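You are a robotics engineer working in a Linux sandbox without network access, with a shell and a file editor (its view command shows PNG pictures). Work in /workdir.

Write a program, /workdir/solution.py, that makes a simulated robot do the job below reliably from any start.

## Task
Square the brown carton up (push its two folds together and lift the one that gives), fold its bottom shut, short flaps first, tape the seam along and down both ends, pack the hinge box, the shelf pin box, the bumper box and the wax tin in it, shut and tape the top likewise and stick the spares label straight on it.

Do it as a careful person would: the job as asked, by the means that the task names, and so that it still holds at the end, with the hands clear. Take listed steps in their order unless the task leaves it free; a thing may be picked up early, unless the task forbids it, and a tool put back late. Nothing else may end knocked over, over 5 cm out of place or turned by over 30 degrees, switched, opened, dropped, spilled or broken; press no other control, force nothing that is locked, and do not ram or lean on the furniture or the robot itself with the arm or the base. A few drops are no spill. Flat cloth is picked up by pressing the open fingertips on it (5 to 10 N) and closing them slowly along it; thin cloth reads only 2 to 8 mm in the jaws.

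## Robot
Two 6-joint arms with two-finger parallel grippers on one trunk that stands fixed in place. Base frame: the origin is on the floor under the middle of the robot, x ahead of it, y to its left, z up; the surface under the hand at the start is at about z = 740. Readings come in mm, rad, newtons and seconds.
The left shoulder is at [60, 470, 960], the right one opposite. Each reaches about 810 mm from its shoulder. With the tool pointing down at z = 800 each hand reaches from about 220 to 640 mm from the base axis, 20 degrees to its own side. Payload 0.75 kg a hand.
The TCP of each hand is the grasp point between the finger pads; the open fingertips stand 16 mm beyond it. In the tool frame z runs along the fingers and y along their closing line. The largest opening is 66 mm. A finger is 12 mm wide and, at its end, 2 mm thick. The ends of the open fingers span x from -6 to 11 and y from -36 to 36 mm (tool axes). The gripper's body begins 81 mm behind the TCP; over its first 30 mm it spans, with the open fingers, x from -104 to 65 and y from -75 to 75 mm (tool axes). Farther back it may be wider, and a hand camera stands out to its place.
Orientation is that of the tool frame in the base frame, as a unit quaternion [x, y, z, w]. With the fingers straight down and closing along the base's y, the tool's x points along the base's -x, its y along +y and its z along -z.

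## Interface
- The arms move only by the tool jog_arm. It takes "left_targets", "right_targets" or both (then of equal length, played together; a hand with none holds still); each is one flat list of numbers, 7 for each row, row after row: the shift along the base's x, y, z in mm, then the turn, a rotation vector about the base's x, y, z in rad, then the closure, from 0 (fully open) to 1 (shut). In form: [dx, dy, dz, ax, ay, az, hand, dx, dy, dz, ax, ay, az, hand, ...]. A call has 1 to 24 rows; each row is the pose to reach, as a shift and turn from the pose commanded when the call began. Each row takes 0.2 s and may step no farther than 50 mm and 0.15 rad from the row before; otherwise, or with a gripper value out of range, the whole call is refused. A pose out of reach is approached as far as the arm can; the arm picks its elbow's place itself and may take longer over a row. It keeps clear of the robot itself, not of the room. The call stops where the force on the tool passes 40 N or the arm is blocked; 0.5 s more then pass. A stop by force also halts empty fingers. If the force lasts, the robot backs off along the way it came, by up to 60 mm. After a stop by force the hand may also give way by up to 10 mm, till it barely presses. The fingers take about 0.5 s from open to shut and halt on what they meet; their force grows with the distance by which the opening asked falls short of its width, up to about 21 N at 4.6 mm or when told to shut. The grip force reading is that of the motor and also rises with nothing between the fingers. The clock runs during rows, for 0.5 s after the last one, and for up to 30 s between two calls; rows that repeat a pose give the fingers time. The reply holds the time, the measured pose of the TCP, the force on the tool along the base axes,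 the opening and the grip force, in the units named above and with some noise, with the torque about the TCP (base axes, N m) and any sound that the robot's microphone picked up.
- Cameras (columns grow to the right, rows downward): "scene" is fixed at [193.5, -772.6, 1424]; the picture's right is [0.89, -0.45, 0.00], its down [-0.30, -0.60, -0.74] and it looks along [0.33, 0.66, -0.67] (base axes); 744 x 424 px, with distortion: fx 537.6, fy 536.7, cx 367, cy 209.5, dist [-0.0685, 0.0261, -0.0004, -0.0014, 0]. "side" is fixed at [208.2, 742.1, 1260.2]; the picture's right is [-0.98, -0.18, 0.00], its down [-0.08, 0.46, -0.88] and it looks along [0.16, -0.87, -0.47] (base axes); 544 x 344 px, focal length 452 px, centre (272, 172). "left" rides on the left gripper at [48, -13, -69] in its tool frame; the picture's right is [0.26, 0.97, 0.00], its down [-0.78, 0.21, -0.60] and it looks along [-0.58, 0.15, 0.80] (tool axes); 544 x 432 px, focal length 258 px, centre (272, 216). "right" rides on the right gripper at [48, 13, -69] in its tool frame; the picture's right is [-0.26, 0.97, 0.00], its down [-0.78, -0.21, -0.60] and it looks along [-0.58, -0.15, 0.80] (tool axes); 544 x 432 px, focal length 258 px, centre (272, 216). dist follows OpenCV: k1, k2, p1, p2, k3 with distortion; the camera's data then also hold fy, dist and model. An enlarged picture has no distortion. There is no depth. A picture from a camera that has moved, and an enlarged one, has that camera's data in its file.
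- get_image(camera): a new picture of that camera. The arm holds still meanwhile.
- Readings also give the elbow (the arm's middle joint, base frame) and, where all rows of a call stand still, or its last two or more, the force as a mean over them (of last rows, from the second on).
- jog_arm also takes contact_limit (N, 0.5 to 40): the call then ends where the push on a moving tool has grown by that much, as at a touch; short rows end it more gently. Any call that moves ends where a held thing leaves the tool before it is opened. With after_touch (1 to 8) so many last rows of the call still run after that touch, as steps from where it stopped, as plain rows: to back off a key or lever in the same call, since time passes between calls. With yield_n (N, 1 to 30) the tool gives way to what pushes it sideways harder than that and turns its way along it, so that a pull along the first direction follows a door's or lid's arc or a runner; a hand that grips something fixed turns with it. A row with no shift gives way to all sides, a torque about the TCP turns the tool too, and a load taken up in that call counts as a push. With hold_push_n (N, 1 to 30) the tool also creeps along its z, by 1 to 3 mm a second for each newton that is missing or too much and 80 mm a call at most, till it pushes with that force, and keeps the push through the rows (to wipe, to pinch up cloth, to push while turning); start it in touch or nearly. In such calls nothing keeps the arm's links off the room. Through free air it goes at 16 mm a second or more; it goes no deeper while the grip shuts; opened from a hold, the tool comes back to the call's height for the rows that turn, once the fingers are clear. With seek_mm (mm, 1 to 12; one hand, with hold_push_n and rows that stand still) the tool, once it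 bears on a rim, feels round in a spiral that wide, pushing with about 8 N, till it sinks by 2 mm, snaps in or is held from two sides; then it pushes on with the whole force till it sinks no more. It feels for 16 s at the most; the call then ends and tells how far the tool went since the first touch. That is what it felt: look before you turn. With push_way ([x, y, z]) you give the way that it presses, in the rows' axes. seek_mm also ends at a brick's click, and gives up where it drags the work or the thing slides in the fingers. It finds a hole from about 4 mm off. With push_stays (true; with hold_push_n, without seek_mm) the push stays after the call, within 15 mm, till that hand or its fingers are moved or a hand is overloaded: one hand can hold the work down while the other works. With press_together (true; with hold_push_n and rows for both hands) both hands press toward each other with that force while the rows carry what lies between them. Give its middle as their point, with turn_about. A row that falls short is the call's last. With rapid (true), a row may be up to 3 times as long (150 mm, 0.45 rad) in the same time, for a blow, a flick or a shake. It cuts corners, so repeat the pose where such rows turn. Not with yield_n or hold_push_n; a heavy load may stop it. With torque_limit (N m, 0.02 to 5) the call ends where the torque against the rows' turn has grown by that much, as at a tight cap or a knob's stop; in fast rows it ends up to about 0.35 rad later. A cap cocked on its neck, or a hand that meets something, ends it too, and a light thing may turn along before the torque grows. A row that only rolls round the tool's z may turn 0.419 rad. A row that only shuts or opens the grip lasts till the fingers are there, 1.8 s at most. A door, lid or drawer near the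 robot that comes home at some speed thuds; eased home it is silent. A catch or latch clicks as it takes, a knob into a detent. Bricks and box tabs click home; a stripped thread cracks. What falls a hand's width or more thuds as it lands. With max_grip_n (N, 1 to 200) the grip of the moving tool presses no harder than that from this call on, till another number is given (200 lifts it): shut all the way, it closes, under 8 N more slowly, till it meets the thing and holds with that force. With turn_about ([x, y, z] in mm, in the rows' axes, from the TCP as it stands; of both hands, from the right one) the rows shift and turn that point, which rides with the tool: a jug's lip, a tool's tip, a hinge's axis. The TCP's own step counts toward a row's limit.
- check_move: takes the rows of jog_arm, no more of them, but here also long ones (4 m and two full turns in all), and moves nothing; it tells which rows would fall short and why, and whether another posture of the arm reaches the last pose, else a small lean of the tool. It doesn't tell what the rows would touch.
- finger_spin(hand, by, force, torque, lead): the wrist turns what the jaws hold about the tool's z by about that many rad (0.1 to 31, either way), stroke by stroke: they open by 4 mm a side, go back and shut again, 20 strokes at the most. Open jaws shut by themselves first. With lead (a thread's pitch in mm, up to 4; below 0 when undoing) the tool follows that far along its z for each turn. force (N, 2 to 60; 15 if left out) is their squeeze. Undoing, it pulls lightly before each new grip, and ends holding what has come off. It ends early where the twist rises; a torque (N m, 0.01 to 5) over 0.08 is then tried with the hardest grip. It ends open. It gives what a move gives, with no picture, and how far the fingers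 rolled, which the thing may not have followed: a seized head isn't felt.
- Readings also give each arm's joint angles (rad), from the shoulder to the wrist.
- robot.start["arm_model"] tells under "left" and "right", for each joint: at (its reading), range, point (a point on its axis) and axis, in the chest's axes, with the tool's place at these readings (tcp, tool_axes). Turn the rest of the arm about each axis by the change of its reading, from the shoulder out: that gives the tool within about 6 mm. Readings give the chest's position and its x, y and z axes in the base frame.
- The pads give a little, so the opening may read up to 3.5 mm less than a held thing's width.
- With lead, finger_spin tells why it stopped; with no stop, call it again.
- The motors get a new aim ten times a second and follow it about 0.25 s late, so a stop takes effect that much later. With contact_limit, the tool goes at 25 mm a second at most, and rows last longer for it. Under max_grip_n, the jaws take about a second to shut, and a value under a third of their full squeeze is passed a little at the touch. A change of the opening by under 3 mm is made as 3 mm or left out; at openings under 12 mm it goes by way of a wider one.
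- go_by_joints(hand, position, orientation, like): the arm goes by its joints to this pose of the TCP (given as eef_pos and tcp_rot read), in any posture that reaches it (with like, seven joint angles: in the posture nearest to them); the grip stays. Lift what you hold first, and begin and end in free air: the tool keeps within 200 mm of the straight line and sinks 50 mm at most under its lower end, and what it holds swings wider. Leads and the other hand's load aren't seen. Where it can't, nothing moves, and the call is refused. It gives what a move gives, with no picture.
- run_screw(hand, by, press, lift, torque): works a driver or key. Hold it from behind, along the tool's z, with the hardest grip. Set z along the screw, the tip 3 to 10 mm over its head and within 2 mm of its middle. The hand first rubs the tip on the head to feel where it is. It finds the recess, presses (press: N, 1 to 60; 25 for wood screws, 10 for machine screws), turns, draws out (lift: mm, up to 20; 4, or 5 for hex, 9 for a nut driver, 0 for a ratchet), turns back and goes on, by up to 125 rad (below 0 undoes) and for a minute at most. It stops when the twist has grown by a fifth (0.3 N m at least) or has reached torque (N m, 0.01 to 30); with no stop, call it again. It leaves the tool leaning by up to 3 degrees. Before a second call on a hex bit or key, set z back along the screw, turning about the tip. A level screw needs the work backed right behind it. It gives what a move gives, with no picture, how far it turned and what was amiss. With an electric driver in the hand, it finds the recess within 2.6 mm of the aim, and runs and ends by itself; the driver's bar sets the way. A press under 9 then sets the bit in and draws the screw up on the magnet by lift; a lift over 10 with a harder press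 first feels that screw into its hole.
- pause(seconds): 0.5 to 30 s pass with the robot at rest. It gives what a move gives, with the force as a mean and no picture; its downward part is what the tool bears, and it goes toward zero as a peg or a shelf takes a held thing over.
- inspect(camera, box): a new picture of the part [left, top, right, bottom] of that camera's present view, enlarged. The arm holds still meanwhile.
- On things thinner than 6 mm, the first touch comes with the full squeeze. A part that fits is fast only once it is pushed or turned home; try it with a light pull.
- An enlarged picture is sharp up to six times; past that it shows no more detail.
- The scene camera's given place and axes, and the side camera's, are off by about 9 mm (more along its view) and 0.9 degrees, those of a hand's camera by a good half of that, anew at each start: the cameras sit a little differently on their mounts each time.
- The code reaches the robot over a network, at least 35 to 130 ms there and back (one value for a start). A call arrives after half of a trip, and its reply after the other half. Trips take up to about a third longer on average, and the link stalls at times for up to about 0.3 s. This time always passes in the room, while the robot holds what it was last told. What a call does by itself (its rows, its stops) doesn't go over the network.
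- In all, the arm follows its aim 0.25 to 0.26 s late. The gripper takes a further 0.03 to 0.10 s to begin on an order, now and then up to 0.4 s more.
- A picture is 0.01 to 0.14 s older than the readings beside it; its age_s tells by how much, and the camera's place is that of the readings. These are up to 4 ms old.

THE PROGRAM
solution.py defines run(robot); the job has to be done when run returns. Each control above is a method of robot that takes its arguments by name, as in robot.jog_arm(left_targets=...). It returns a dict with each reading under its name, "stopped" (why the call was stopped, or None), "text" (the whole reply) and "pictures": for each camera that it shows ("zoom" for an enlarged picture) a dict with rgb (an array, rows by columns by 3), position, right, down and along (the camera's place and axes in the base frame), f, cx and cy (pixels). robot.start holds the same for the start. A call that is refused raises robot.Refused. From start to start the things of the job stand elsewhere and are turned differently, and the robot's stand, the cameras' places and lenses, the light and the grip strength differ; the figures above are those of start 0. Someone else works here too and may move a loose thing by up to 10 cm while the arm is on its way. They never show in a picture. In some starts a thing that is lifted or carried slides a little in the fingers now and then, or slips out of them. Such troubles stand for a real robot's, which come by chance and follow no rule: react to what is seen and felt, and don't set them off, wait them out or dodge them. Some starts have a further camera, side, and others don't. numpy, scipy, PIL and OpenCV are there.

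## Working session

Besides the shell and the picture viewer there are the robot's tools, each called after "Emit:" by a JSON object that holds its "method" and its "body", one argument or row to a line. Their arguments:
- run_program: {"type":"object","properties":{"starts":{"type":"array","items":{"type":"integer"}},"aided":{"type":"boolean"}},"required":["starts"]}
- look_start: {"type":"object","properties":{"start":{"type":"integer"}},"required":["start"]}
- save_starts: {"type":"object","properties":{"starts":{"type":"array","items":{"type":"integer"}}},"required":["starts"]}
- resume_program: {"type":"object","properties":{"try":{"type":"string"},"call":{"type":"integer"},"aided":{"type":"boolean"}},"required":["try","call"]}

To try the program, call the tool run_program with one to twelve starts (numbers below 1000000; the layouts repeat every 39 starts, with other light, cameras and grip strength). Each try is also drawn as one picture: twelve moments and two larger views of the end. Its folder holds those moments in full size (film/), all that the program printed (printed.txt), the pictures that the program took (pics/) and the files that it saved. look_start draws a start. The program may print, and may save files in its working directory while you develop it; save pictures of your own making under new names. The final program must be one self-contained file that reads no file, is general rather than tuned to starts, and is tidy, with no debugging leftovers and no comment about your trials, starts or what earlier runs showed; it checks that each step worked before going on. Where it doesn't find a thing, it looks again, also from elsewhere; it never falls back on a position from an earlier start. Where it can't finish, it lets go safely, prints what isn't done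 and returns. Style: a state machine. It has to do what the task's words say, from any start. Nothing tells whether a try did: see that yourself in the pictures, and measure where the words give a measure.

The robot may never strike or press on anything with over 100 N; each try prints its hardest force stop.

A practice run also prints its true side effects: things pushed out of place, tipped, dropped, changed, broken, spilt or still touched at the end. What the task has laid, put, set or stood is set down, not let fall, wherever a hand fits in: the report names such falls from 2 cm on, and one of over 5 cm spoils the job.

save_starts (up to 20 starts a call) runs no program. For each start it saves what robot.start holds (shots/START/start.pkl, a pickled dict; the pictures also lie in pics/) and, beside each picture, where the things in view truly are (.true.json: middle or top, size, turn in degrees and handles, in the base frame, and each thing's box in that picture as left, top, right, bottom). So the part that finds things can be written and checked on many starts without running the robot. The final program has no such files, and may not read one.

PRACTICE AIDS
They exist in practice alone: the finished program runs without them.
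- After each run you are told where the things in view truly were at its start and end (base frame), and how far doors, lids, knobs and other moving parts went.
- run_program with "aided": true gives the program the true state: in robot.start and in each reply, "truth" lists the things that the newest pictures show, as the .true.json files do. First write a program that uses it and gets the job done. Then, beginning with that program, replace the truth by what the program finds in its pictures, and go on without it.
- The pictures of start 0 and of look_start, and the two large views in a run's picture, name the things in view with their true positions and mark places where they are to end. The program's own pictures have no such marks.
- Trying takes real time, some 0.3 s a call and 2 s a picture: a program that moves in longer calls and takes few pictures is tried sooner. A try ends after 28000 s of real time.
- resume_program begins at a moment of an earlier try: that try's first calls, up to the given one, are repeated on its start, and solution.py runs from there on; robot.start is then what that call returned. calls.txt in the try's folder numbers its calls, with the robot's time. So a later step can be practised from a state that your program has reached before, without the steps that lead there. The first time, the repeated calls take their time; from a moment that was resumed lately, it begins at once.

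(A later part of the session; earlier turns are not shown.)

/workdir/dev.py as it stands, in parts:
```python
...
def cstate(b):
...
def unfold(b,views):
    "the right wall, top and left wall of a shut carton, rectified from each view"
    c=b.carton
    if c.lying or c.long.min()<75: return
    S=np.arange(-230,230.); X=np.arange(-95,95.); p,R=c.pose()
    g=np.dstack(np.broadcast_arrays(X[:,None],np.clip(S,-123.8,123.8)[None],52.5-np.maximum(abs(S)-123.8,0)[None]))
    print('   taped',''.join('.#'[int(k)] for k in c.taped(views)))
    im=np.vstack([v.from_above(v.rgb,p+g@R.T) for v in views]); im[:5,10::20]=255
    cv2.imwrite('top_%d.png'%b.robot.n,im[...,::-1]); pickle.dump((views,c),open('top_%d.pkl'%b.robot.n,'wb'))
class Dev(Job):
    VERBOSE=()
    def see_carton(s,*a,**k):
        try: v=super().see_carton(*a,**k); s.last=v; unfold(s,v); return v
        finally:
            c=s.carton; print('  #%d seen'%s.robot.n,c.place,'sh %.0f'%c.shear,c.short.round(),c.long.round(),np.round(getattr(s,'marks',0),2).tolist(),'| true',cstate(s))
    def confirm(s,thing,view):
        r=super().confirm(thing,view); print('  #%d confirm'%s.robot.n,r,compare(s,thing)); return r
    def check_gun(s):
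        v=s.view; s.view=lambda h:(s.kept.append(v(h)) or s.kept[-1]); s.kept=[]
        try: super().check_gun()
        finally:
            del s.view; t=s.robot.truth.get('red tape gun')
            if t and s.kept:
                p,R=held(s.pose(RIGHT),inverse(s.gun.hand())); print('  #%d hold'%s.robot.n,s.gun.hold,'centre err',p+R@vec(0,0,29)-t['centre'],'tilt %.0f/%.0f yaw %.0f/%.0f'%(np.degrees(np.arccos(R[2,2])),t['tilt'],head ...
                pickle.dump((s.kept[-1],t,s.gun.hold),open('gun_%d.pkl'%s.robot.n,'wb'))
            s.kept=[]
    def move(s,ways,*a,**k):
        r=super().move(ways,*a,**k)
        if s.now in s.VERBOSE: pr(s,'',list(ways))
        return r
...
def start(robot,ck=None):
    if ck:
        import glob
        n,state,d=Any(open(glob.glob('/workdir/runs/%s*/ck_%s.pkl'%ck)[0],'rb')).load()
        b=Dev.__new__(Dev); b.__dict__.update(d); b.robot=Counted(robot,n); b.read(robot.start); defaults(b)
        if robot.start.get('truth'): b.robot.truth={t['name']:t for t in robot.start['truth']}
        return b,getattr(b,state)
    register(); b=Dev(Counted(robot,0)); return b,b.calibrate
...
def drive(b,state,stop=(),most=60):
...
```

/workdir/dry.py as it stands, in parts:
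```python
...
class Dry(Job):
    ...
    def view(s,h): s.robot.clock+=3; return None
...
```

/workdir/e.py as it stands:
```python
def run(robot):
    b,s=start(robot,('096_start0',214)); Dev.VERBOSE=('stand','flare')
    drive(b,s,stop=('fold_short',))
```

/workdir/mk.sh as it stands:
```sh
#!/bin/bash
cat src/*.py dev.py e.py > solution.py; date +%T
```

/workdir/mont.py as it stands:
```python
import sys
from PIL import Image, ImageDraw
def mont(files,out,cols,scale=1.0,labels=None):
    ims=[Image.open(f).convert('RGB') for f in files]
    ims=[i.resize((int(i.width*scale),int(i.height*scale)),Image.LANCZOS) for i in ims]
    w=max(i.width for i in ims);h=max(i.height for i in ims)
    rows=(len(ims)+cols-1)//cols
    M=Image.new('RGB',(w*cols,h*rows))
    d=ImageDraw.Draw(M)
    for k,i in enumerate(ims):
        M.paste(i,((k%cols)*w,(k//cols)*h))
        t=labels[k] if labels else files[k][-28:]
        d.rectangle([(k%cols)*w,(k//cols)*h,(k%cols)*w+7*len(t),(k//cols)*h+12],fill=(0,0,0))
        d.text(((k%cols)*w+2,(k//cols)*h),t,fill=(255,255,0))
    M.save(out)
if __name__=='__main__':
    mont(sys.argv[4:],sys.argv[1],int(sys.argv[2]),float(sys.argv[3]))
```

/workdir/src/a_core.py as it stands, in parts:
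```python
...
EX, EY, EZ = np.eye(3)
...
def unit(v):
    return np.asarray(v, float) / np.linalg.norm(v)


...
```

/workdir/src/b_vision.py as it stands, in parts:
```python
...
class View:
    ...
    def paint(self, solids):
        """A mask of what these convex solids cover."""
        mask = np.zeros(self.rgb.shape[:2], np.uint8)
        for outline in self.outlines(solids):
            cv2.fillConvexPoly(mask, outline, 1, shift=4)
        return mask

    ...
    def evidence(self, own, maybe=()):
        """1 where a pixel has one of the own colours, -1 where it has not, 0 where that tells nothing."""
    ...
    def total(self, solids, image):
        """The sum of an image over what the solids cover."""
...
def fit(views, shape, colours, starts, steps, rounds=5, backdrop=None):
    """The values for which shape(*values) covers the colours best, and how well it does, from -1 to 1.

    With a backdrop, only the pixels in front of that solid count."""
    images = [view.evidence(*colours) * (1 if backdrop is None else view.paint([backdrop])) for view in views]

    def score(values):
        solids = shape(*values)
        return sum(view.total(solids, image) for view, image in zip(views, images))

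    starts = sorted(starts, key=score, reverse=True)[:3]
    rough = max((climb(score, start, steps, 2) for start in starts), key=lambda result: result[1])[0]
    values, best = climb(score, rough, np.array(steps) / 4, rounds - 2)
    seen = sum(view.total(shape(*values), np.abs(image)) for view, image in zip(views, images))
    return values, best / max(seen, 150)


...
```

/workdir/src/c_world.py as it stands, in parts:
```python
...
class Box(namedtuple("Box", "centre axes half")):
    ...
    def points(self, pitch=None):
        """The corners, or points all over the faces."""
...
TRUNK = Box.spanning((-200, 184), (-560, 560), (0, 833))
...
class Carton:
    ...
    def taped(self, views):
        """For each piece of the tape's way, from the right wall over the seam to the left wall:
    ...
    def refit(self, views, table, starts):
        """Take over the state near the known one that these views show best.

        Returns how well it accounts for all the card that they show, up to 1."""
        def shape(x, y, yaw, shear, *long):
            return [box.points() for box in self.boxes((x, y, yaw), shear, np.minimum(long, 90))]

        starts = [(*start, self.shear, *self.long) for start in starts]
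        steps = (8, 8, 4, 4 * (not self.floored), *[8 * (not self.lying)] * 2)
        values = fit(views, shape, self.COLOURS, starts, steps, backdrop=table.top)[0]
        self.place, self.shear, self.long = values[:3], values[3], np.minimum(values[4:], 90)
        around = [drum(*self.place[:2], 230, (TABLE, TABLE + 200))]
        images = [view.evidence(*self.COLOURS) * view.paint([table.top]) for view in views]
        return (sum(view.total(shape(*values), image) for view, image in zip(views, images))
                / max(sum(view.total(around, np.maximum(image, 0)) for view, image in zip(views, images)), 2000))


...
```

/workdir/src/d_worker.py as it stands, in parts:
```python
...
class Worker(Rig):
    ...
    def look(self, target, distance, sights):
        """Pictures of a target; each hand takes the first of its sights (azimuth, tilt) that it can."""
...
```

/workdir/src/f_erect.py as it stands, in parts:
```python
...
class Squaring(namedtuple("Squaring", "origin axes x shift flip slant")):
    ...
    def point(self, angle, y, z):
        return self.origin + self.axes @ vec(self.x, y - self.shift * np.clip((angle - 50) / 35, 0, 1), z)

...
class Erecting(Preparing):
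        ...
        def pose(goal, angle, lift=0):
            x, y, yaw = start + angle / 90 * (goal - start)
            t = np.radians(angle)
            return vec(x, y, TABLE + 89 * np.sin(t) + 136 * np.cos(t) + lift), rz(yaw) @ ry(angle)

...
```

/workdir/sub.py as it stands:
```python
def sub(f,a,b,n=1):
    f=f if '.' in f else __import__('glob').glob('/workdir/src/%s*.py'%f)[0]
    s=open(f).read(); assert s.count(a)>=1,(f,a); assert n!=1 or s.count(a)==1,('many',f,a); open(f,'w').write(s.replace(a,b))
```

Emit:
{"method": "resume_program", "body": {
  "try": "096_start0",
  "call": 214,
  "aided": true
}}

```text
start 0: the program ran to its end; ended at 1625 s after 637 calls; force stops 0; side effects: none; picture: runs/098_start0/film.png
truly, at the start (base frame, mm): brown carton middle [460.0, -98.0, 742.0], turned -90.0 degrees; hinge box middle [367.0, 90.0, 760.0], turned -70.0 degrees; brown carton inside top [415.0, -98.0, 828.0], turned -90.0 degrees; shelf pin box middle [328.0, 222.0, 755.0], turned 138.0 degrees; bumper box middle [453.0, 215.0, 752.0], turned 140.0 degrees; wax tin middle [465.0, 92.0, 757.0], turned -99.0 degrees; spares label middle [605.0, 142.0, 815.0], turned -90.0 degrees; brown carton back bottom flap middle [366.0, -268.0, 752.0], turned to 0.0 degrees (shut 90.0, open 0.0); brown carton front bottom flap middle [366.0, -98.0, 742.0], turned to 0.0 degrees (shut 90.0, open 0.0); brown carton back wall middle [460.0, -268.0, 752.0], turned to 178.0 degrees (shut 90.0, open 0.0); brown carton left bottom flap middle [370.0, -63.0, 749.0], turned to 0.0 degrees (shut 90.0, open 0.0); brown carton right bottom flap middle [370.0, -303.0, 745.0], turned to -0.0 degrees (shut 90.0, open 0.0); brown carton left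 wall middle [460.0, -63.0, 749.0], turned to 2.0 degrees (shut 90.0, open 0.0); brown carton right wall middle [460.0, -303.0, 745.0], turned to 2.0 degrees (shut 90.0, open 0.0); brown carton back top flap middle [554.0, -268.0, 752.0], turned to 0.0 degrees (shut 90.0, open 0.0); brown carton front top flap middle [554.0, -98.0, 742.0], turned to 0.0 degrees (shut 90.0, open 0.0)
truly, at the end (base frame, mm): brown carton middle [458.0, -129.0, 915.0], turned -91.0 degrees; hinge box middle [400.0, 152.0, 760.0], turned 149.0 degrees; brown carton inside top [503.0, -129.0, 829.0], turned -91.0 degrees; shelf pin box middle [328.0, 222.0, 755.0], turned 138.0 degrees; bumper box middle [453.0, 215.0, 752.0], turned 140.0 degrees; wax tin middle [489.0, 286.0, 757.0], turned -99.0 degrees; spares label middle [605.0, 142.0, 815.0], turned -90.0 degrees; brown carton front top flap middle [364.0, -127.0, 915.0], turned to 0.1 degrees (shut 90.0, open 0.0); brown carton left wall middle [460.0, -4.0, 829.0], turned to 91.9 degrees (shut 90.0, open 0.0); brown carton right wall middle [456.0, -247.0, 828.0], turned to 91.9 degrees (shut 90.0, open 0.0); brown carton left top flap middle [370.0, -3.0, 828.0], turned to 1.4 degrees (shut 90.0, open 0.0); brown carton right top flap middle [366.0, -245.0, 829.0], turned to 1.4 degrees (shut 90.0, open 0.0); brown carton left bottom flap middle [506.0, -48.0, 827.0], turned to 89.7 degrees (shut 90.0, open 0.0); brown carton front bottom flap middle [510.0, -129.0, 872.0], turned to 88.6 degrees (shut 90.0, open 0.0); brown carton back bottom flap middle [510.0, -123.0, 785.0], turned to 88.7 degrees (shut 90.0, open 0.0); red tape gun middle [475.0, -528.0, 769.0], turned 11.0 degrees
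truly, parts that move: brown carton back bottom flap turns from 90 (shut) to 0 (open) degrees: 0 at the start, 0 to 90.4 on the way, 88.7 at the end; brown carton front bottom flap turns from 90 (shut) to 0 (open) degrees: 0 at the start, 0 to 90.4 on the way, 88.6 at the end; brown carton back wall turns from 90 (shut) to 0 (open) degrees: 178 at the start, 87.9 to 178 on the way, 88.1 at the end; brown carton left bottom flap turns from 90 (shut) to 0 (open) degrees: 0 at the start, 0 to 93.4 on the way, 89.7 at the end; brown carton right bottom flap turns from 90 (shut) to 0 (open) degrees: -0 at the start, -0 to 93.2 on the way, 89.7 at the end; brown carton left wall turns from 90 (shut) to 0 (open) degrees: 2 at the start, 2 to 92.1 on the way, 91.9 at the end; brown carton right wall turns from 90 (shut) to 0 (open) degrees: 2 at the start, 2 to 92.1 on the way, 91.9 at the end; brown carton back top flap turns from 90 (shut) to 0 (open) degrees: 0 at the start, 0 to 2.8 on the way, 2.2 at the end
417.1 -129.6    0.5] sh 90 [90. 90.] [90. 90.] [0.88, 0.92] | true c[410, -133, 794] y0.0 lBf=90 lw=92 rBf=90
== #740 t=1369 cpu 30 roll
== #747 t=1390 cpu 31 assess
   taped ..................
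  #750 seen [ 418.1 -132.1    0. ] sh 90 [90. 90.] [90. 90.] [0.93, 0.94] | true c[374, -133, 829] y-0.7 bBf=89 lBf=90 lw=92 rBf=90
== #750 t=1392 cpu 32 roll
== #757 t=1413 cpu 33 assess
   taped #########..#######
  #760 seen [ 414.1 -132.1   -2. ] sh 92 [90. 90.] [89. 89.] [0.86, 0.92] | true c[412, -134, 876] y-1.6 bBf=89 fBf=89 lBf=90 lw=92 rBf=90
== #760 t=1416 cpu 33 roll
== #768 t=1437 cpu 34 assess
   taped ..................
  #771 seen [ 420.1 -130.1    0. ] sh 92 [90. 90.] [90. 90.] [0.92, 0.92] | true c[460, -132, 828] y-1.7 fBf=89 lBf=90 lw=92 rBf=90
== #771 t=1440 cpu 35 roll
== #778 t=1460 cpu 36 assess
   taped ..................
  #781 seen [ 417.1 -125.1   -1.8] sh 88 [90. 90.] [90. 90.] [0.88, 0.92] | true c[411, -130, 794] y-1.4 lBf=90 lw=92 rBf=90
== #781 t=1463 cpu 37 roll
== #789 t=1484 cpu 38 assess
   taped ..................
  #792 seen [ 419.6 -128.6   -0.2] sh 92 [90. 90.] [90. 90.] [0.93, 0.94] | true c[374, -129, 829] y-1.2 bBf=89 lBf=90 lw=92 rBf=90
== #792 t=1487 cpu 39 roll
== #799 t=1507 cpu 40 assess
   taped ##################
  #802 seen [ 415.6 -129.6   -1.2] sh 94 [90. 90.] [90. 90.] [0.86, 0.91] | true c[412, -132, 876] y-1.4 bBf=89 fBf=89 lBf=90 lw=92 rBf=90
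== #802 t=1510 cpu 41 roll
== #809 t=1530 cpu 42 assess
   taped ..................
  #812 seen [ 417.6 -125.6   -0.2] sh 92 [90. 90.] [90. 90.] [0.92, 0.92] | true c[457, -131, 828] y-1.4 fBf=89 lBf=90 lw=92 rBf=90
== #812 t=1534 cpu 43 roll
== #818 t=1553 cpu 44 assess
   taped ..................
  #821 seen [ 418.6 -121.6   -1.2] sh 88 [90. 90.] [90. 90.] [0.87, 0.92] | true c[412, -126, 794] y-0.7 lBf=90 lw=92 rBf=90
== #821 t=1556 cpu 45 roll
== #828 t=1576 cpu 45 assess
   taped ..................
  #831 seen [ 419.1 -124.1   -0.2] sh 90 [90. 90.] [90. 90.] [0.93, 0.94] | true c[374, -124, 829] y-1.2 bBf=89 lBf=90 lw=92 rBf=90
== #831 t=1579 cpu 46 roll
== #838 t=1599 cpu 47 assess
   taped ##################
  #841 seen [ 414.1 -124.1   -0.8] sh 94 [90. 90.] [90. 90.] [0.86, 0.92] | true c[412, -126, 876] y-1.4 bBf=89 fBf=89 lBf=90 lw=92 rBf=90
== #841 t=1602 cpu 48 roll
== #848 t=1622 cpu 49 assess
   taped ..................
  #851 seen [ 418.1 -120.1   -0.8] sh 90 [90. 90.] [90. 90.] [0.92, 0.93] | true c[458, -126, 828] y-0.9 bBf=89 fBf=89 lBf=90 lw=92 rBf=90
```

```bash
cd /workdir && python3 - <<'E'
from sub import sub
sub('c_','''    def taped(self, views):
        """For each piece of the tape's way, from the right wall over the seam to the left wall:
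        whether it looks warmer than the card on both sides of it."""
        axes, marks = self.pose()[1], np.zeros(len(self.PIECES), bool)''','''    def taped(self, views, end=1):
        """For each piece of the tape's way over an end, from the right wall over the seam to the left wall:
        whether it looks warmer than the card on both sides of it."""
        axes, marks = self.pose()[1], np.zeros(len(self.PIECES), bool)''')
sub('c_','''(np.sign(y) * axes[:, 1], EZ) if z else (EZ, axes[:, 1])
                patch = self.point(0, y, 52.5 + z)''','''(np.sign(y) * axes[:, 1], axes[:, 2]) if z else (end * axes[:, 2], axes[:, 1])
                patch = self.point(0, y, end * (52.5 + z))''')
sub('f_','''        """Look at the carton from both sides and bring what is known of it up to date."""''','''        """Look at the carton from both sides and bring what is known of it up to date.

        Once its bottom is shut, its outline is much the same every way up; the tape tells whether it has turned."""''')
sub('f_','''                vars(self.carton).update(vars(fits[np.argmax(marks)]))
''','''                marks = [mark + 0.05 * guess.taped(views, -1 if guess.floored else 1).sum() for mark, guess in zip(marks, fits)]
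                vars(self.carton).update(vars(fits[np.argmax(marks)]))
''')
E
./mk.sh; ls runs/098_start0/*.png | head -30; python3 mont.py v/a.png 2 1 runs/098_start0/top_760.png runs/098_start0/top_802.png
```

```text
12:57:53
runs/098_start0/film.png
runs/098_start0/top_228.png
runs/098_start0/top_233.png
runs/098_start0/top_341.png
runs/098_start0/top_346.png
runs/098_start0/top_452.png
runs/098_start0/top_470.png
runs/098_start0/top_475.png
runs/098_start0/top_569.png
runs/098_start0/top_574.png
runs/098_start0/top_666.png
runs/098_start0/top_680.png
runs/098_start0/top_690.png
runs/098_start0/top_700.png
runs/098_start0/top_711.png
runs/098_start0/top_722.png
runs/098_start0/top_731.png
runs/098_start0/top_740.png
runs/098_start0/top_750.png
runs/098_start0/top_760.png
runs/098_start0/top_771.png
runs/098_start0/top_781.png
runs/098_start0/top_792.png
runs/098_start0/top_802.png
runs/098_start0/top_812.png
runs/098_start0/top_821.png
runs/098_start0/top_831.png
runs/098_start0/top_841.png
runs/098_start0/top_851.png
```

View /workdir/v/a.png

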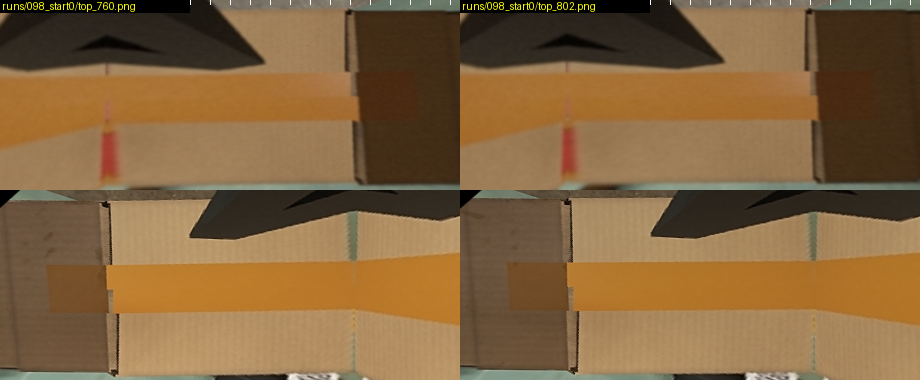

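```bash
cd /workdir && python3 - <<'E'
from sub import sub
sub('c_','''                if unit(view.at - patch[0]) @ normal > 0.3 and min(areas) > 8:
                    middle, *sides = (view.total(solids, warmth * shown) / area for solids, area in zip(patches, areas))
''','''                if unit(view.at - patch[0]) @ normal > 0.3 and min(areas[0], max(areas[1:])) > 8:
                    middle, *sides = (view.total(solids, warmth * shown) / area for solids, area in zip(patches, areas) if area > 8)
''')
E
cat > e.py <<'E'
def run(robot):
    b,s=start(robot,('096_start0',214)); Dev.VERBOSE=('stand','flare')
    drive(b,s,stop=('fold_short',),most=12)
E
./mk.sh
```

```text
12:58:02
```

Emit:
{"method": "resume_program", "body": {
  "try": "096_start0",
  "call": 214,
  "aided": true
}}

```text
start 0: the program ran to its end; ended at 576 s after 67 calls; force stops 0; side effects: none; picture: runs/099_start0/film.png
truly, at the start (base frame, mm): brown carton middle [460.0, -98.0, 742.0], turned -90.0 degrees; hinge box middle [367.0, 90.0, 760.0], turned -70.0 degrees; brown carton inside top [415.0, -98.0, 828.0], turned -90.0 degrees; shelf pin box middle [328.0, 222.0, 755.0], turned 138.0 degrees; bumper box middle [453.0, 215.0, 752.0], turned 140.0 degrees; wax tin middle [465.0, 92.0, 757.0], turned -99.0 degrees; spares label middle [605.0, 142.0, 815.0], turned -90.0 degrees; brown carton back bottom flap middle [366.0, -268.0, 752.0], turned to 0.0 degrees (shut 90.0, open 0.0); brown carton front bottom flap middle [366.0, -98.0, 742.0], turned to 0.0 degrees (shut 90.0, open 0.0); brown carton back wall middle [460.0, -268.0, 752.0], turned to 178.0 degrees (shut 90.0, open 0.0); brown carton left bottom flap middle [370.0, -63.0, 749.0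], turned to 0.0 degrees (shut 90.0, open 0.0); brown carton right bottom flap middle [370.0, -303.0, 745.0], turned to -0.0 degrees (shut 90.0, open 0.0); brown carton left wall middle [460.0, -63.0, 749.0], turned to 2.0 degrees (shut 90.0, open 0.0); brown carton right wall middle [460.0, -303.0, 745.0], turned to 2.0 degrees (shut 90.0, open 0.0); brown carton back top flap middle [554.0, -268.0, 752.0], turned to 0.0 degrees (shut 90.0, open 0.0); brown carton front top flap middle [554.0, -98.0, 742.0], turned to 0.0 degrees (shut 90.0, open 0.0)
truly, at the end (base frame, mm): brown carton middle [291.0, -162.0, 792.0], turned 96.0 degrees; hinge box middle [400.0, 152.0, 760.0], turned 149.0 degrees; shelf pin box middle [328.0, 222.0, 755.0], turned 138.0 degrees; bumper box middle [453.0, 215.0, 752.0], turned 140.0 degrees; wax tin middle [489.0, 286.0, 757.0], turned -99.0 degrees; spares label middle [605.0, 142.0, 815.0], turned -90.0 degrees; brown carton right top flap middle [365.0, -34.0, 882.0], turned to -0.0 degrees (shut 90.0, open 0.0); brown carton left top flap middle [391.0, -277.0, 882.0], turned to 0.0 degrees (shut 90.0, open 0.0); brown carton right wall middle [365.0, -34.0, 792.0], turned to 91.9 degrees (shut 90.0, open 0.0); brown carton left wall middle [391.0, -277.0, 792.0], turned to 91.9 degrees (shut 90.0, open 0.0); brown carton front top flap middle [258.0, -165.0, 871.0], turned to -49.7 degrees (shut 90.0, open 0.0); brown carton back top flap middle [497.0, -146.0, 871.0], turned to -49.7 degrees (shut 90.0, open 0.0); brown carton right bottom flap middle [368.0, -78.0, 746.0], turned to 89.9 degrees (shut 90.0, open 0.0); brown carton left bottom flap middle [387.0, -234.0, 746.0], turned to 89.9 degrees (shut 90.0, open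 0.0); brown carton back wall middle [464.0, -149.0, 792.0], turned to 88.1 degrees (shut 90.0, open 0.0); red tape gun middle [473.0, -528.0, 769.0], turned 11.0 degrees
truly, parts that move: brown carton back bottom flap turns from 90 (shut) to 0 (open) degrees: 0 at the start, 0 to 90.4 on the way, 90.2 at the end; brown carton front bottom flap turns from 90 (shut) to 0 (open) degrees: 0 at the start, 0 to 90.3 on the way, 90.1 at the end; brown carton back wall turns from 90 (shut) to 0 (open) degrees: 178 at the start, 88 to 178 on the way, 88.1 at the end; brown carton left bottom flap turns from 90 (shut) to 0 (open) degrees: 0 at the start, 0 to 93.3 on the way, 89.9 at the end; brown carton right bottom flap turns from 90 (shut) to 0 (open) degrees: -0 at the start, -0 to 93 on the way, 89.9 at the end; brown carton left wall turns from 90 (shut) to 0 (open) degrees: 2 at the start, 2 to 92 on the way, 91.9 at the end; brown carton right wall turns from 90 (shut) to 0 (open) degrees: 2 at the start, 2 to 92 on the way, 91.9 at the end; brown carton back top flap turns from 90 (shut) to 0 (open) degrees: 0 at the start, -84.5 to 1 on the way, -49.7 at the end
, 876] F[4, 0, 6] r[532, -164, 871] F[-9, -2, 4] c[380, -156, 792] y2.8 bBf=90 btf=-82 fBf=90 ftf=-78 lw=92 rBf=90 
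  #251  l[272, -143, 989] F[-4, 11, -3] r[490, -175, 987] F[1, 0, -4] c[378, -158, 792] y2.3 bBf=90 btf=-48 fBf=90 ftf=-47 lBf=90 lw=92 
== #251 t=501 cpu 4 assess
  #254 seen [ 381. -156.    3.] sh 90 [0. 0.] [-44. -19.] [1.1] | true c[378, -158, 792] y2.3 btf=-48 ftf=-47 lBf=90 lw=92 rBf=90
== #254 t=504 cpu 4 flare
  #256  l[318, -141, 925] F[0, -1, 2] r[447, -169, 926] F[2, 0, 2] c[378, -158, 792] y2.3 bBf=90 btf=-48 fBf=90 ftf=-47 lw=92 rBf=90 
  #257  l[315, -143, 925] F[-5, 10, -1] c[378, -158, 792] y2.3 bBf=90 btf=-48 fBf=90 ftf=-47 lBf=90 lw=92 
  #258  l[230, -153, 873] F[1, -1, 6] r[535, -160, 870] F[-9, -4, 4] c[377, -156, 792] y3.8 bBf=90 btf=-84 fBf=90 ftf=-82 lBf=90 lw=92 
  #260  l[271, -147, 984] F[-2, 6, -1] r[490, -167, 982] F[2, 0, -4] c[377, -156, 792] y3.8 bBf=90 btf=-50 fBf=90 ftf=-49 lBf=90 lw=92 
== #260 t=526 cpu 4 assess
  #263 seen [ 380.  -154.     4.5] sh 90 [0. 0.] [-47. -24.] [1.1] | true c[377, -156, 792] y3.8 btf=-50 ftf=-49 lBf=90 lw=92 rBf=90
== #263 t=528 cpu 5 flare
  #265  l[316, -142, 924] F[1, -1, 3] r[445, -166, 926] F[0, 0, 2] c[377, -156, 792] y3.8 bBf=90 btf=-50 fBf=90 ftf=-49 lw=92 rBf=90 
  #266  l[230, -155, 873] F[2, 0, 5] r[537, -155, 873] F[-9, -4, 4] c[378, -156, 792] y4.9 bBf=90 btf=-83 fBf=90 ftf=-83 lw=92 rBf=90 
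  #268  l[271, -146, 980] F[-2, 5, -2] r[492, -164, 985] F[1, 0, -4] c[378, -156, 792] y4.9 bBf=90 btf=-50 fBf=90 ftf=-50 lw=92 rBf=90 
== #268 t=549 cpu 5 assess
  #271 seen [ 380. -154.    6.] sh 90 [0. 0.] [-46. -24.] [1.1] | true c[378, -156, 792] y4.9 btf=-50 ftf=-50 lBf=90 lw=92 rBf=90
== #271 t=551 cpu 6 flare
  #273  l[317, -142, 925] F[0, -2, 2] r[446, -162, 925] F[1, 0, 2] c[378, -156, 792] y4.9 bBf=90 btf=-50 fBf=90 ftf=-50 lBf=90 lw=92 
  #274  l[313, -144, 923] F[4, -6, 1] c[378, -156, 792] y4.9 bBf=90 btf=-50 fBf=90 ftf=-50 lBf=90 lw=92 
  #275  l[311, -146, 929] F[-1, 2, -3] c[378, -156, 792] y4.9 bBf=90 btf=-50 fBf=90 ftf=-50 lBf=90 lw=92 
  #276  l[230, -160, 873] F[2, 1, 7] r[535, -151, 872] F[-9, -4, 3] c[378, -156, 792] y6.1 bBf=90 btf=-82 fBf=90 ftf=-83 lBf=90 lw=92 
  #278  l[275, -150, 984] F[-2, 7, -3] r[489, -159, 985] F[1, -1, -3] c[378, -156, 792] y6.1 bBf=90 btf=-50 fBf=90 ftf=-50 lw=92 rBf=90 
== #278 t=574 cpu 6 assess
  #281 seen [ 379.5 -154.     7. ] sh 90 [0. 0.] [-46. -27.] [1.1] | true c[378, -156, 792] y6.1 btf=-50 ftf=-50 lBf=90 lw=92 rBf=90
```

```bash
cd /workdir; head -24 runs/099_start0/printed.txt | cut -c1-200; ls runs/099_start0/pics | tail -4; python3 mont.py v/a.png 2 1 $(ls runs/099_start0/pics/*.png | tail -2)
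```

```text
== #214 t=0 cpu 0 roll
== #226 t=441 cpu 1 assess
  #229 seen [ 460.  -147.5   -2. ] sh 90 [0. 0.] [0. 0.] [1.12, 0.93] | true c[458, -152, 829] y-1.7 bBf=90 lBf=93 lw=92 rBf=91
== #229 t=444 cpu 2 stand
  #235  r[291, -143, 913] F[0, 0, -3] c[458, -152, 829] y-1.7 bBf=90 lBf=93 lw=92 
  #236  r[290, -142, 917] F[0, -1, -4] c[458, -152, 829] y-1.7 bBf=90 lBf=93 lw=92 
  #237  r[346, -143, 916] F[-3, -2, 3] c[458, -152, 829] y-1.7 bBf=90 lBf=93 lw=92 
  #239  r[469, -155, 909] F[-2, -1, 3] c[378, -160, 792] y-0.5 bBf=90 lBf=92 lw=92 rBf=90 
  #241  r[473, -155, 965] F[2, 1, -3] c[378, -160, 792] y-0.2 bBf=90 lBf=92 lw=92 rBf=90 
== #241 t=475 cpu 3 assess
  #244 seen [ 382.  -157.     0.2] sh 90 [0. 0.] [0. 2.] [1.09, 0.88] | true c[378, -160, 792] y-0.2 lBf=92 lw=92 rBf=90
== #244 t=478 cpu 4 flare
  #246  l[320, -141, 925] F[0, -1, 2] r[447, -173, 926] F[0, 1, 3] c[378, -160, 792] y-0.2 bBf=90 fBf=90 lw=92 rBf=90 
  #247  l[319, -140, 922] F[7, -12, 1] c[378, -160, 793] y-0.2 bBf=90 fBf=90 lw=92 rBf=90 
  #248  l[315, -140, 926] F[5, -10, -2] c[378, -160, 792] y-0.2 bBf=90 fBf=90 lBf=91 lw=92 
  #249  l[242, -144, 876] F[4, 0, 6] r[532, -164, 871] F[-9, -2, 4] c[380, -156, 792] y2.8 bBf=90 btf=-82 fBf=90 ftf=-78 lw=92 rBf=90 
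  #251  l[272, -143, 989] F[-4, 11, -3] r[490, -175, 987] F[1, 0, -4] c[378, -158, 792] y2.3 bBf=90 btf=-48 fBf=90 ftf=-47 lBf=90 lw=92 
== #251 t=501 cpu 4 assess
  #254 seen [ 381. -156.    3.] sh 90 [0. 0.] [-44. -19.] [1.1] | true c[378, -158, 792] y2.3 btf=-48 ftf=-47 lBf=90 lw=92 rBf=90
== #254 t=504 cpu 4 flare
  #256  l[318, -141, 925] F[0, -1, 2] r[447, -169, 926] F[2, 0, 2] c[378, -158, 792] y2.3 bBf=90 btf=-48 fBf=90 ftf=-47 lw=92 rBf=90 
  #257  l[315, -143, 925] F[-5, 10, -1] c[378, -158, 792] y2.3 bBf=90 btf=-48 fBf=90 ftf=-47 lBf=90 lw=92 
  #258  l[230, -153, 873] F[1, -1, 6] r[535, -160, 870] F[-9, -4, 4] c[377, -156, 792] y3.8 bBf=90 btf=-84 fBf=90 ftf=-82 lBf=90 lw=92 
  #260  l[271, -147, 984] F[-2, 6, -1] r[490, -167, 982] F[2, 0, -4] c[377, -156, 792] y3.8 bBf=90 btf=-50 fBf=90 ftf=-49 lBf=90 lw=92 
329_left.json
329_left.png
330_right.json
330_right.png
```

View /workdir/v/a.png

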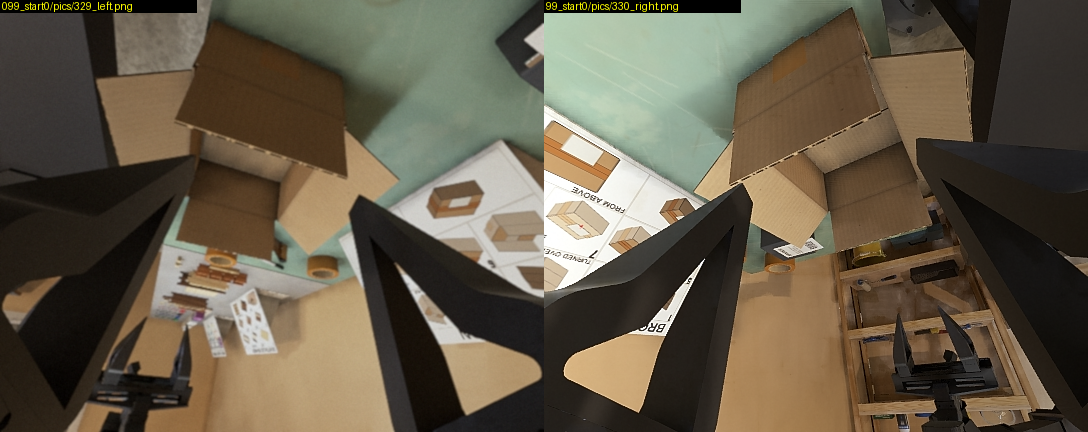

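```bash
cd /workdir && ls shots | wc -l; python3 mont.py v/a.png 4 0.45 $(for s in 1 2 3 4 5 6 7 9 11 13 17 20 25 31 35 38; do ls shots/$s/pics/*scene.png; done)
```

```text
40
```

View /workdir/v/a.png

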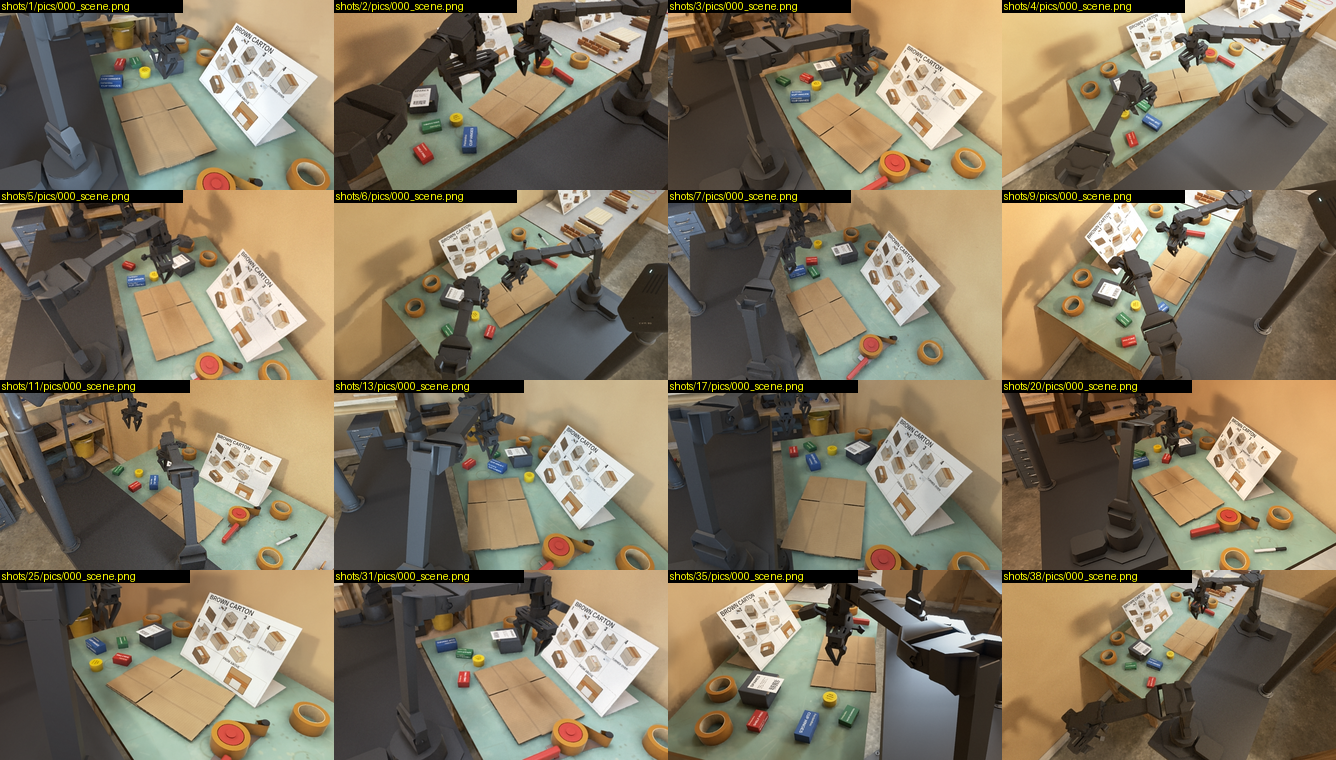

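```bash
cd /workdir && python3 - <<'E'
from sub import sub
sub('b_','''    With a backdrop, only the pixels in front of that solid count."""
    images = [view.evidence(*colours) * (1 if backdrop is None else view.paint([backdrop])) for view in views]''','''    With a backdrop, only the pixels in front of these solids count."""
    images = [view.evidence(*colours) * (view.paint(backdrop) if backdrop else 1) for view in views]''')
sub('c_','''        values = fit(views, shape, self.COLOURS, starts, steps, backdrop=table.top)[0]''','''        values = fit(views, shape, self.COLOURS, starts, steps, backdrop=[table.top, TRUNK.points()])[0]''')
sub('dev.py','''        try: v=super().see_carton(*a,**k); s.last=v; unfold(s,v); return v''','''        c0=copy.copy(s.carton),s.former; look=s.look; s.look=lambda *a,**k:(setattr(s,'last',look(*a,**k)) or s.last)
        try: v=super().see_carton(*a,**k); unfold(s,v); return v''')
sub('dev.py','''            c=s.carton; print('  #%d seen''','''            del s.look; dump('see_%d.pkl'%s.robot.n,s.last,c0,s.table,cstate(s))
            c=s.carton; print('  #%d seen''')
sub('dev.py','''; pickle.dump((views,c),open('top_%d.pkl'%b.robot.n,'wb'))''','')
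sub('dev.py','''class Dev(Job):''','''def dump(name,views,*rest):
    views=[copy.copy(v) for v in views]
    for v in views: v.shares,v.known,v.lit=None,{},None
    pickle.dump((views,*rest),open(name,'wb'))
class Dev(Job):''')
E
cat > e.py <<'E'
def run(robot):
    b,s=start(robot,('099_start0',251)); Dev.VERBOSE=('pack',)
    drive(b,s,stop=('fold_short',),most=9)
E
./mk.sh
```

```text
13:02:05
```

Emit:
{"method": "resume_program", "body": {
  "try": "099_start0",
  "call": 251,
  "aided": true
}}

```text
start 0: the program ran to its end; ended at 629 s after 77 calls; force stops 0; side effects: none; picture: runs/100_start0/film.png
truly, at the start (base frame, mm): brown carton middle [460.0, -98.0, 742.0], turned -90.0 degrees; hinge box middle [367.0, 90.0, 760.0], turned -70.0 degrees; brown carton inside top [415.0, -98.0, 828.0], turned -90.0 degrees; shelf pin box middle [328.0, 222.0, 755.0], turned 138.0 degrees; bumper box middle [453.0, 215.0, 752.0], turned 140.0 degrees; wax tin middle [465.0, 92.0, 757.0], turned -99.0 degrees; spares label middle [605.0, 142.0, 815.0], turned -90.0 degrees; brown carton back bottom flap middle [366.0, -268.0, 752.0], turned to 0.0 degrees (shut 90.0, open 0.0); brown carton front bottom flap middle [366.0, -98.0, 742.0], turned to 0.0 degrees (shut 90.0, open 0.0); brown carton back wall middle [460.0, -268.0, 752.0], turned to 178.0 degrees (shut 90.0, open 0.0); brown carton left bottom flap middle [370.0, -63.0, 749.0], turned to 0.0 degrees (shut 90.0, open 0.0); brown carton right bottom flap middle [370.0, -303.0, 745.0], turned to -0.0 degrees (shut 90.0, open 0.0); brown carton left wall middle [460.0, -63.0, 749.0], turned to 2.0 degrees (shut 90.0, open 0.0); brown carton right wall middle [460.0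, -303.0, 745.0], turned to 2.0 degrees (shut 90.0, open 0.0); brown carton back top flap middle [554.0, -268.0, 752.0], turned to 0.0 degrees (shut 90.0, open 0.0); brown carton front top flap middle [554.0, -98.0, 742.0], turned to 0.0 degrees (shut 90.0, open 0.0)
truly, at the end (base frame, mm): brown carton middle [291.0, -159.0, 792.0], turned 92.0 degrees; hinge box middle [389.0, -159.0, 764.0], turned -177.0 degrees; shelf pin box middle [328.0, 222.0, 755.0], turned 138.0 degrees; bumper box middle [453.0, 215.0, 752.0], turned 140.0 degrees; wax tin middle [419.0, -158.0, 801.0], turned -96.0 degrees; spares label middle [605.0, 142.0, 815.0], turned -90.0 degrees; brown carton right top flap middle [373.0, -36.0, 882.0], turned to -0.0 degrees (shut 90.0, open 0.0); brown carton left top flap middle [383.0, -280.0, 882.0], turned to 0.0 degrees (shut 90.0, open 0.0); brown carton right wall middle [373.0, -36.0, 792.0], turned to 91.9 degrees (shut 90.0, open 0.0); brown carton left wall middle [383.0, -280.0, 792.0], turned to 91.9 degrees (shut 90.0, open 0.0); brown carton front top flap middle [260.0, -160.0, 873.0], turned to -46.6 degrees (shut 90.0, open 0.0); brown carton back top flap middle [497.0, -156.0, 872.0], turned to -48.1 degrees (shut 90.0, open 0.0); brown carton right bottom flap middle [373.0, -79.0, 746.0], turned to 90.0 degrees (shut 90.0, open 0.0); brown carton left bottom flap middle [383.0, -237.0, 746.0], turned to 90.0 degrees (shut 90.0, open 0.0); brown carton back wall middle [465.0, -157.0, 792.0], turned to 88.1 degrees (shut 90.0, open 0.0); red tape gun middle [473.0, -528.0, 769.0], turned 11.0 degrees
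truly, parts that move: brown carton back bottom flap turns from 90 (shut) to 0 (open) degrees: 0 at the start, 0 to 90.4 on the way, 90.2 at the end; brown carton front bottom flap turns from 90 (shut) to 0 (open) degrees: 0 at the start, 0 to 90.3 on the way, 90.2 at the end; brown carton back wall turns from 90 (shut) to 0 (open) degrees: 178 at the start, 88 to 178 on the way, 88.1 at the end; brown carton left bottom flap turns from 90 (shut) to 0 (open) degrees: 0 at the start, 0 to 93.3 on the way, 90 at the end; brown carton right bottom flap turns from 90 (shut) to 0 (open) degrees: -0 at the start, -0 to 93 on the way, 90 at the end; brown carton left wall turns from 90 (shut) to 0 (open) degrees: 2 at the start, 2 to 92 on the way, 91.9 at the end; brown carton right wall turns from 90 (shut) to 0 (open) degrees: 2 at the start, 2 to 92 on the way, 91.9 at the end; brown carton back top flap turns from 90 (shut) to 0 (open) degrees: 0 at the start, -82.4 to 1 on the way, -48.1 at the end
0 ftf=-47 lw=92 
  #283  r[393, -156, 968] F[1, 2, -5] c[378, -158, 792] y2.3 bBf=90 btf=-48 fBf=90 ftf=-47 lw=92 
  #284  r[391, -158, 779] F[-2, -2, 0] c[378, -158, 792] y2.3 bBf=90 btf=-48 fBf=90 ftf=-47 lBf=90 lw=92 rBf=90 
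  #285  r[394, -152, 782] F[-2, -2, 1] c[378, -158, 792] y2.3 bBf=90 btf=-48 fBf=90 lBf=90 lw=92 rBf=90 
  #286  r[393, -158, 779] F[0, 1, 1] c[378, -158, 792] y2.3 bBf=90 btf=-48 fBf=90 lBf=90 lw=92 rBf=90 
  #287  r[393, -157, 772] F[0, 0, 1] c[378, -158, 792] y2.3 bBf=90 btf=-48 fBf=90 lBf=90 lw=92 rBf=90 
  #288  r[393, -157, 772] F[-2, -1, 2] c[378, -158, 792] y2.3 bBf=90 btf=-48 fBf=90 lBf=90 lw=92 rBf=90 
  #290  r[395, -156, 968] F[1, 1, -3] c[378, -158, 792] y2.3 bBf=90 btf=-48 fBf=90 ftf=-47 lw=92 
== #291 t=566 cpu 3 assess
  #294 seen [ 377.  -157.     2.8] sh 90 [0. 0.] [-46. -70.] [1.06] | true c[378, -158, 792] y2.3 btf=-48 ftf=-47 lBf=90 lw=92 rBf=90
== #294 t=569 cpu 4 pack
== #294 t=569 cpu 5 relay
  #297 confirm True wax [489, 290, 0] err [0.1 4.3] 0
== #307 t=594 cpu 7 pack
  #310 confirm True wax [320, 50, 0] err [4.3 0.7] 0
  #311  r[321, 48, 804] F[0, 0, 2] c[378, -158, 792] y2.3 bBf=90 btf=-48 fBf=90 ftf=-47 lBf=90 rBf=90 
  #312  r[322, 49, 804] F[-4, -10, 1] c[378, -158, 792] y2.3 bBf=90 btf=-48 fBf=90 ftf=-47 lBf=90 rBf=90 
  #313  r[320, 50, 800] F[5, 10, -3] c[378, -158, 792] y2.3 bBf=90 btf=-48 fBf=90 ftf=-47 lBf=90 rBf=90 
  #314  r[320, 49, 768] F[-2, -6, 3] c[378, -158, 792] y2.3 bBf=90 btf=-48 fBf=90 ftf=-47 lBf=90 rBf=90 
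  #315  r[320, 52, 765] F[-4, -10, 2] c[378, -158, 792] y2.3 bBf=90 btf=-48 fBf=90 ftf=-47 lBf=90 rBf=90 
  #317  r[426, -157, 958] F[6, 6, -1] c[378, -158, 792] y2.3 bBf=90 btf=-48 ftf=-47 lBf=90 lw=92 rBf=90 
  #318  r[423, -155, 963] F[4, 2, -2] c[378, -158, 792] y2.3 bBf=90 btf=-48 ftf=-47 lBf=90 lw=92 rBf=90 
  #319  r[425, -154, 819] F[2, 1, 2] c[378, -158, 792] y2.3 bBf=90 btf=-48 fBf=90 lBf=90 lw=92 rBf=90 
  #320  r[423, -154, 814] F[-5, -4, 1] c[378, -158, 792] y2.3 bBf=90 btf=-48 fBf=90 lBf=90 lw=92 rBf=90 
  #321  r[426, -155, 808] F[0, 0, 5] c[378, -158, 792] y2.3 bBf=90 btf=-48 fBf=90 lBf=90 lw=92 rBf=90 
  #322  r[426, -155, 808] F[-2, -2, 6] c[378, -158, 792] y2.3 bBf=90 btf=-48 fBf=90 lBf=90 lw=92 rBf=90 
  #324  r[424, -156, 961] F[1, 0, -4] c[378, -158, 792] y2.3 bBf=90 btf=-48 ftf=-47 lBf=90 lw=92 rBf=90 
== #325 t=626 cpu 8 assess
  #328 seen [ 377. -157.    3.] sh 90 [0. 0.] [-46. -74.] [1.05] | true c[378, -158, 792] y2.3 btf=-48 ftf=-47 lBf=90 lw=92 rBf=90
```

```bash
cd /workdir; grep -v '^  #[0-9]*  [rl]\[' runs/100_start0/printed.txt | cut -c1-200; ls runs/100_start0/pics/*.png | wc -l;  python3 mont.py v/a.png 3 0.8 $(ls runs/100_start0/pics/*.png | tail -13 | head -12)
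```

```text
== #251 t=0 cpu 0 assess
  #254 seen [ 378.  -157.     2.8] sh 90 [0. 0.] [-44. -72.] [1.09] | true c[378, -158, 792] y2.3 btf=-48 ftf=-47 lBf=90 lw=92 rBf=90
== #254 t=504 cpu 1 pack
== #254 t=504 cpu 1 relay
  #259 confirm True hinge [402, 155, 330] err [1.6 3. ] 1
== #272 t=533 cpu 2 pack
  #275 confirm True hinge [313, 51, 0] err [2.1 0.9] 1
== #291 t=566 cpu 3 assess
  #294 seen [ 377.  -157.     2.8] sh 90 [0. 0.] [-46. -70.] [1.06] | true c[378, -158, 792] y2.3 btf=-48 ftf=-47 lBf=90 lw=92 rBf=90
== #294 t=569 cpu 4 pack
== #294 t=569 cpu 5 relay
  #297 confirm True wax [489, 290, 0] err [0.1 4.3] 0
== #307 t=594 cpu 7 pack
  #310 confirm True wax [320, 50, 0] err [4.3 0.7] 0
== #325 t=626 cpu 8 assess
  #328 seen [ 377. -157.    3.] sh 90 [0. 0.] [-46. -74.] [1.05] | true c[378, -158, 792] y2.3 btf=-48 ftf=-47 lBf=90 lw=92 rBf=90
14
```

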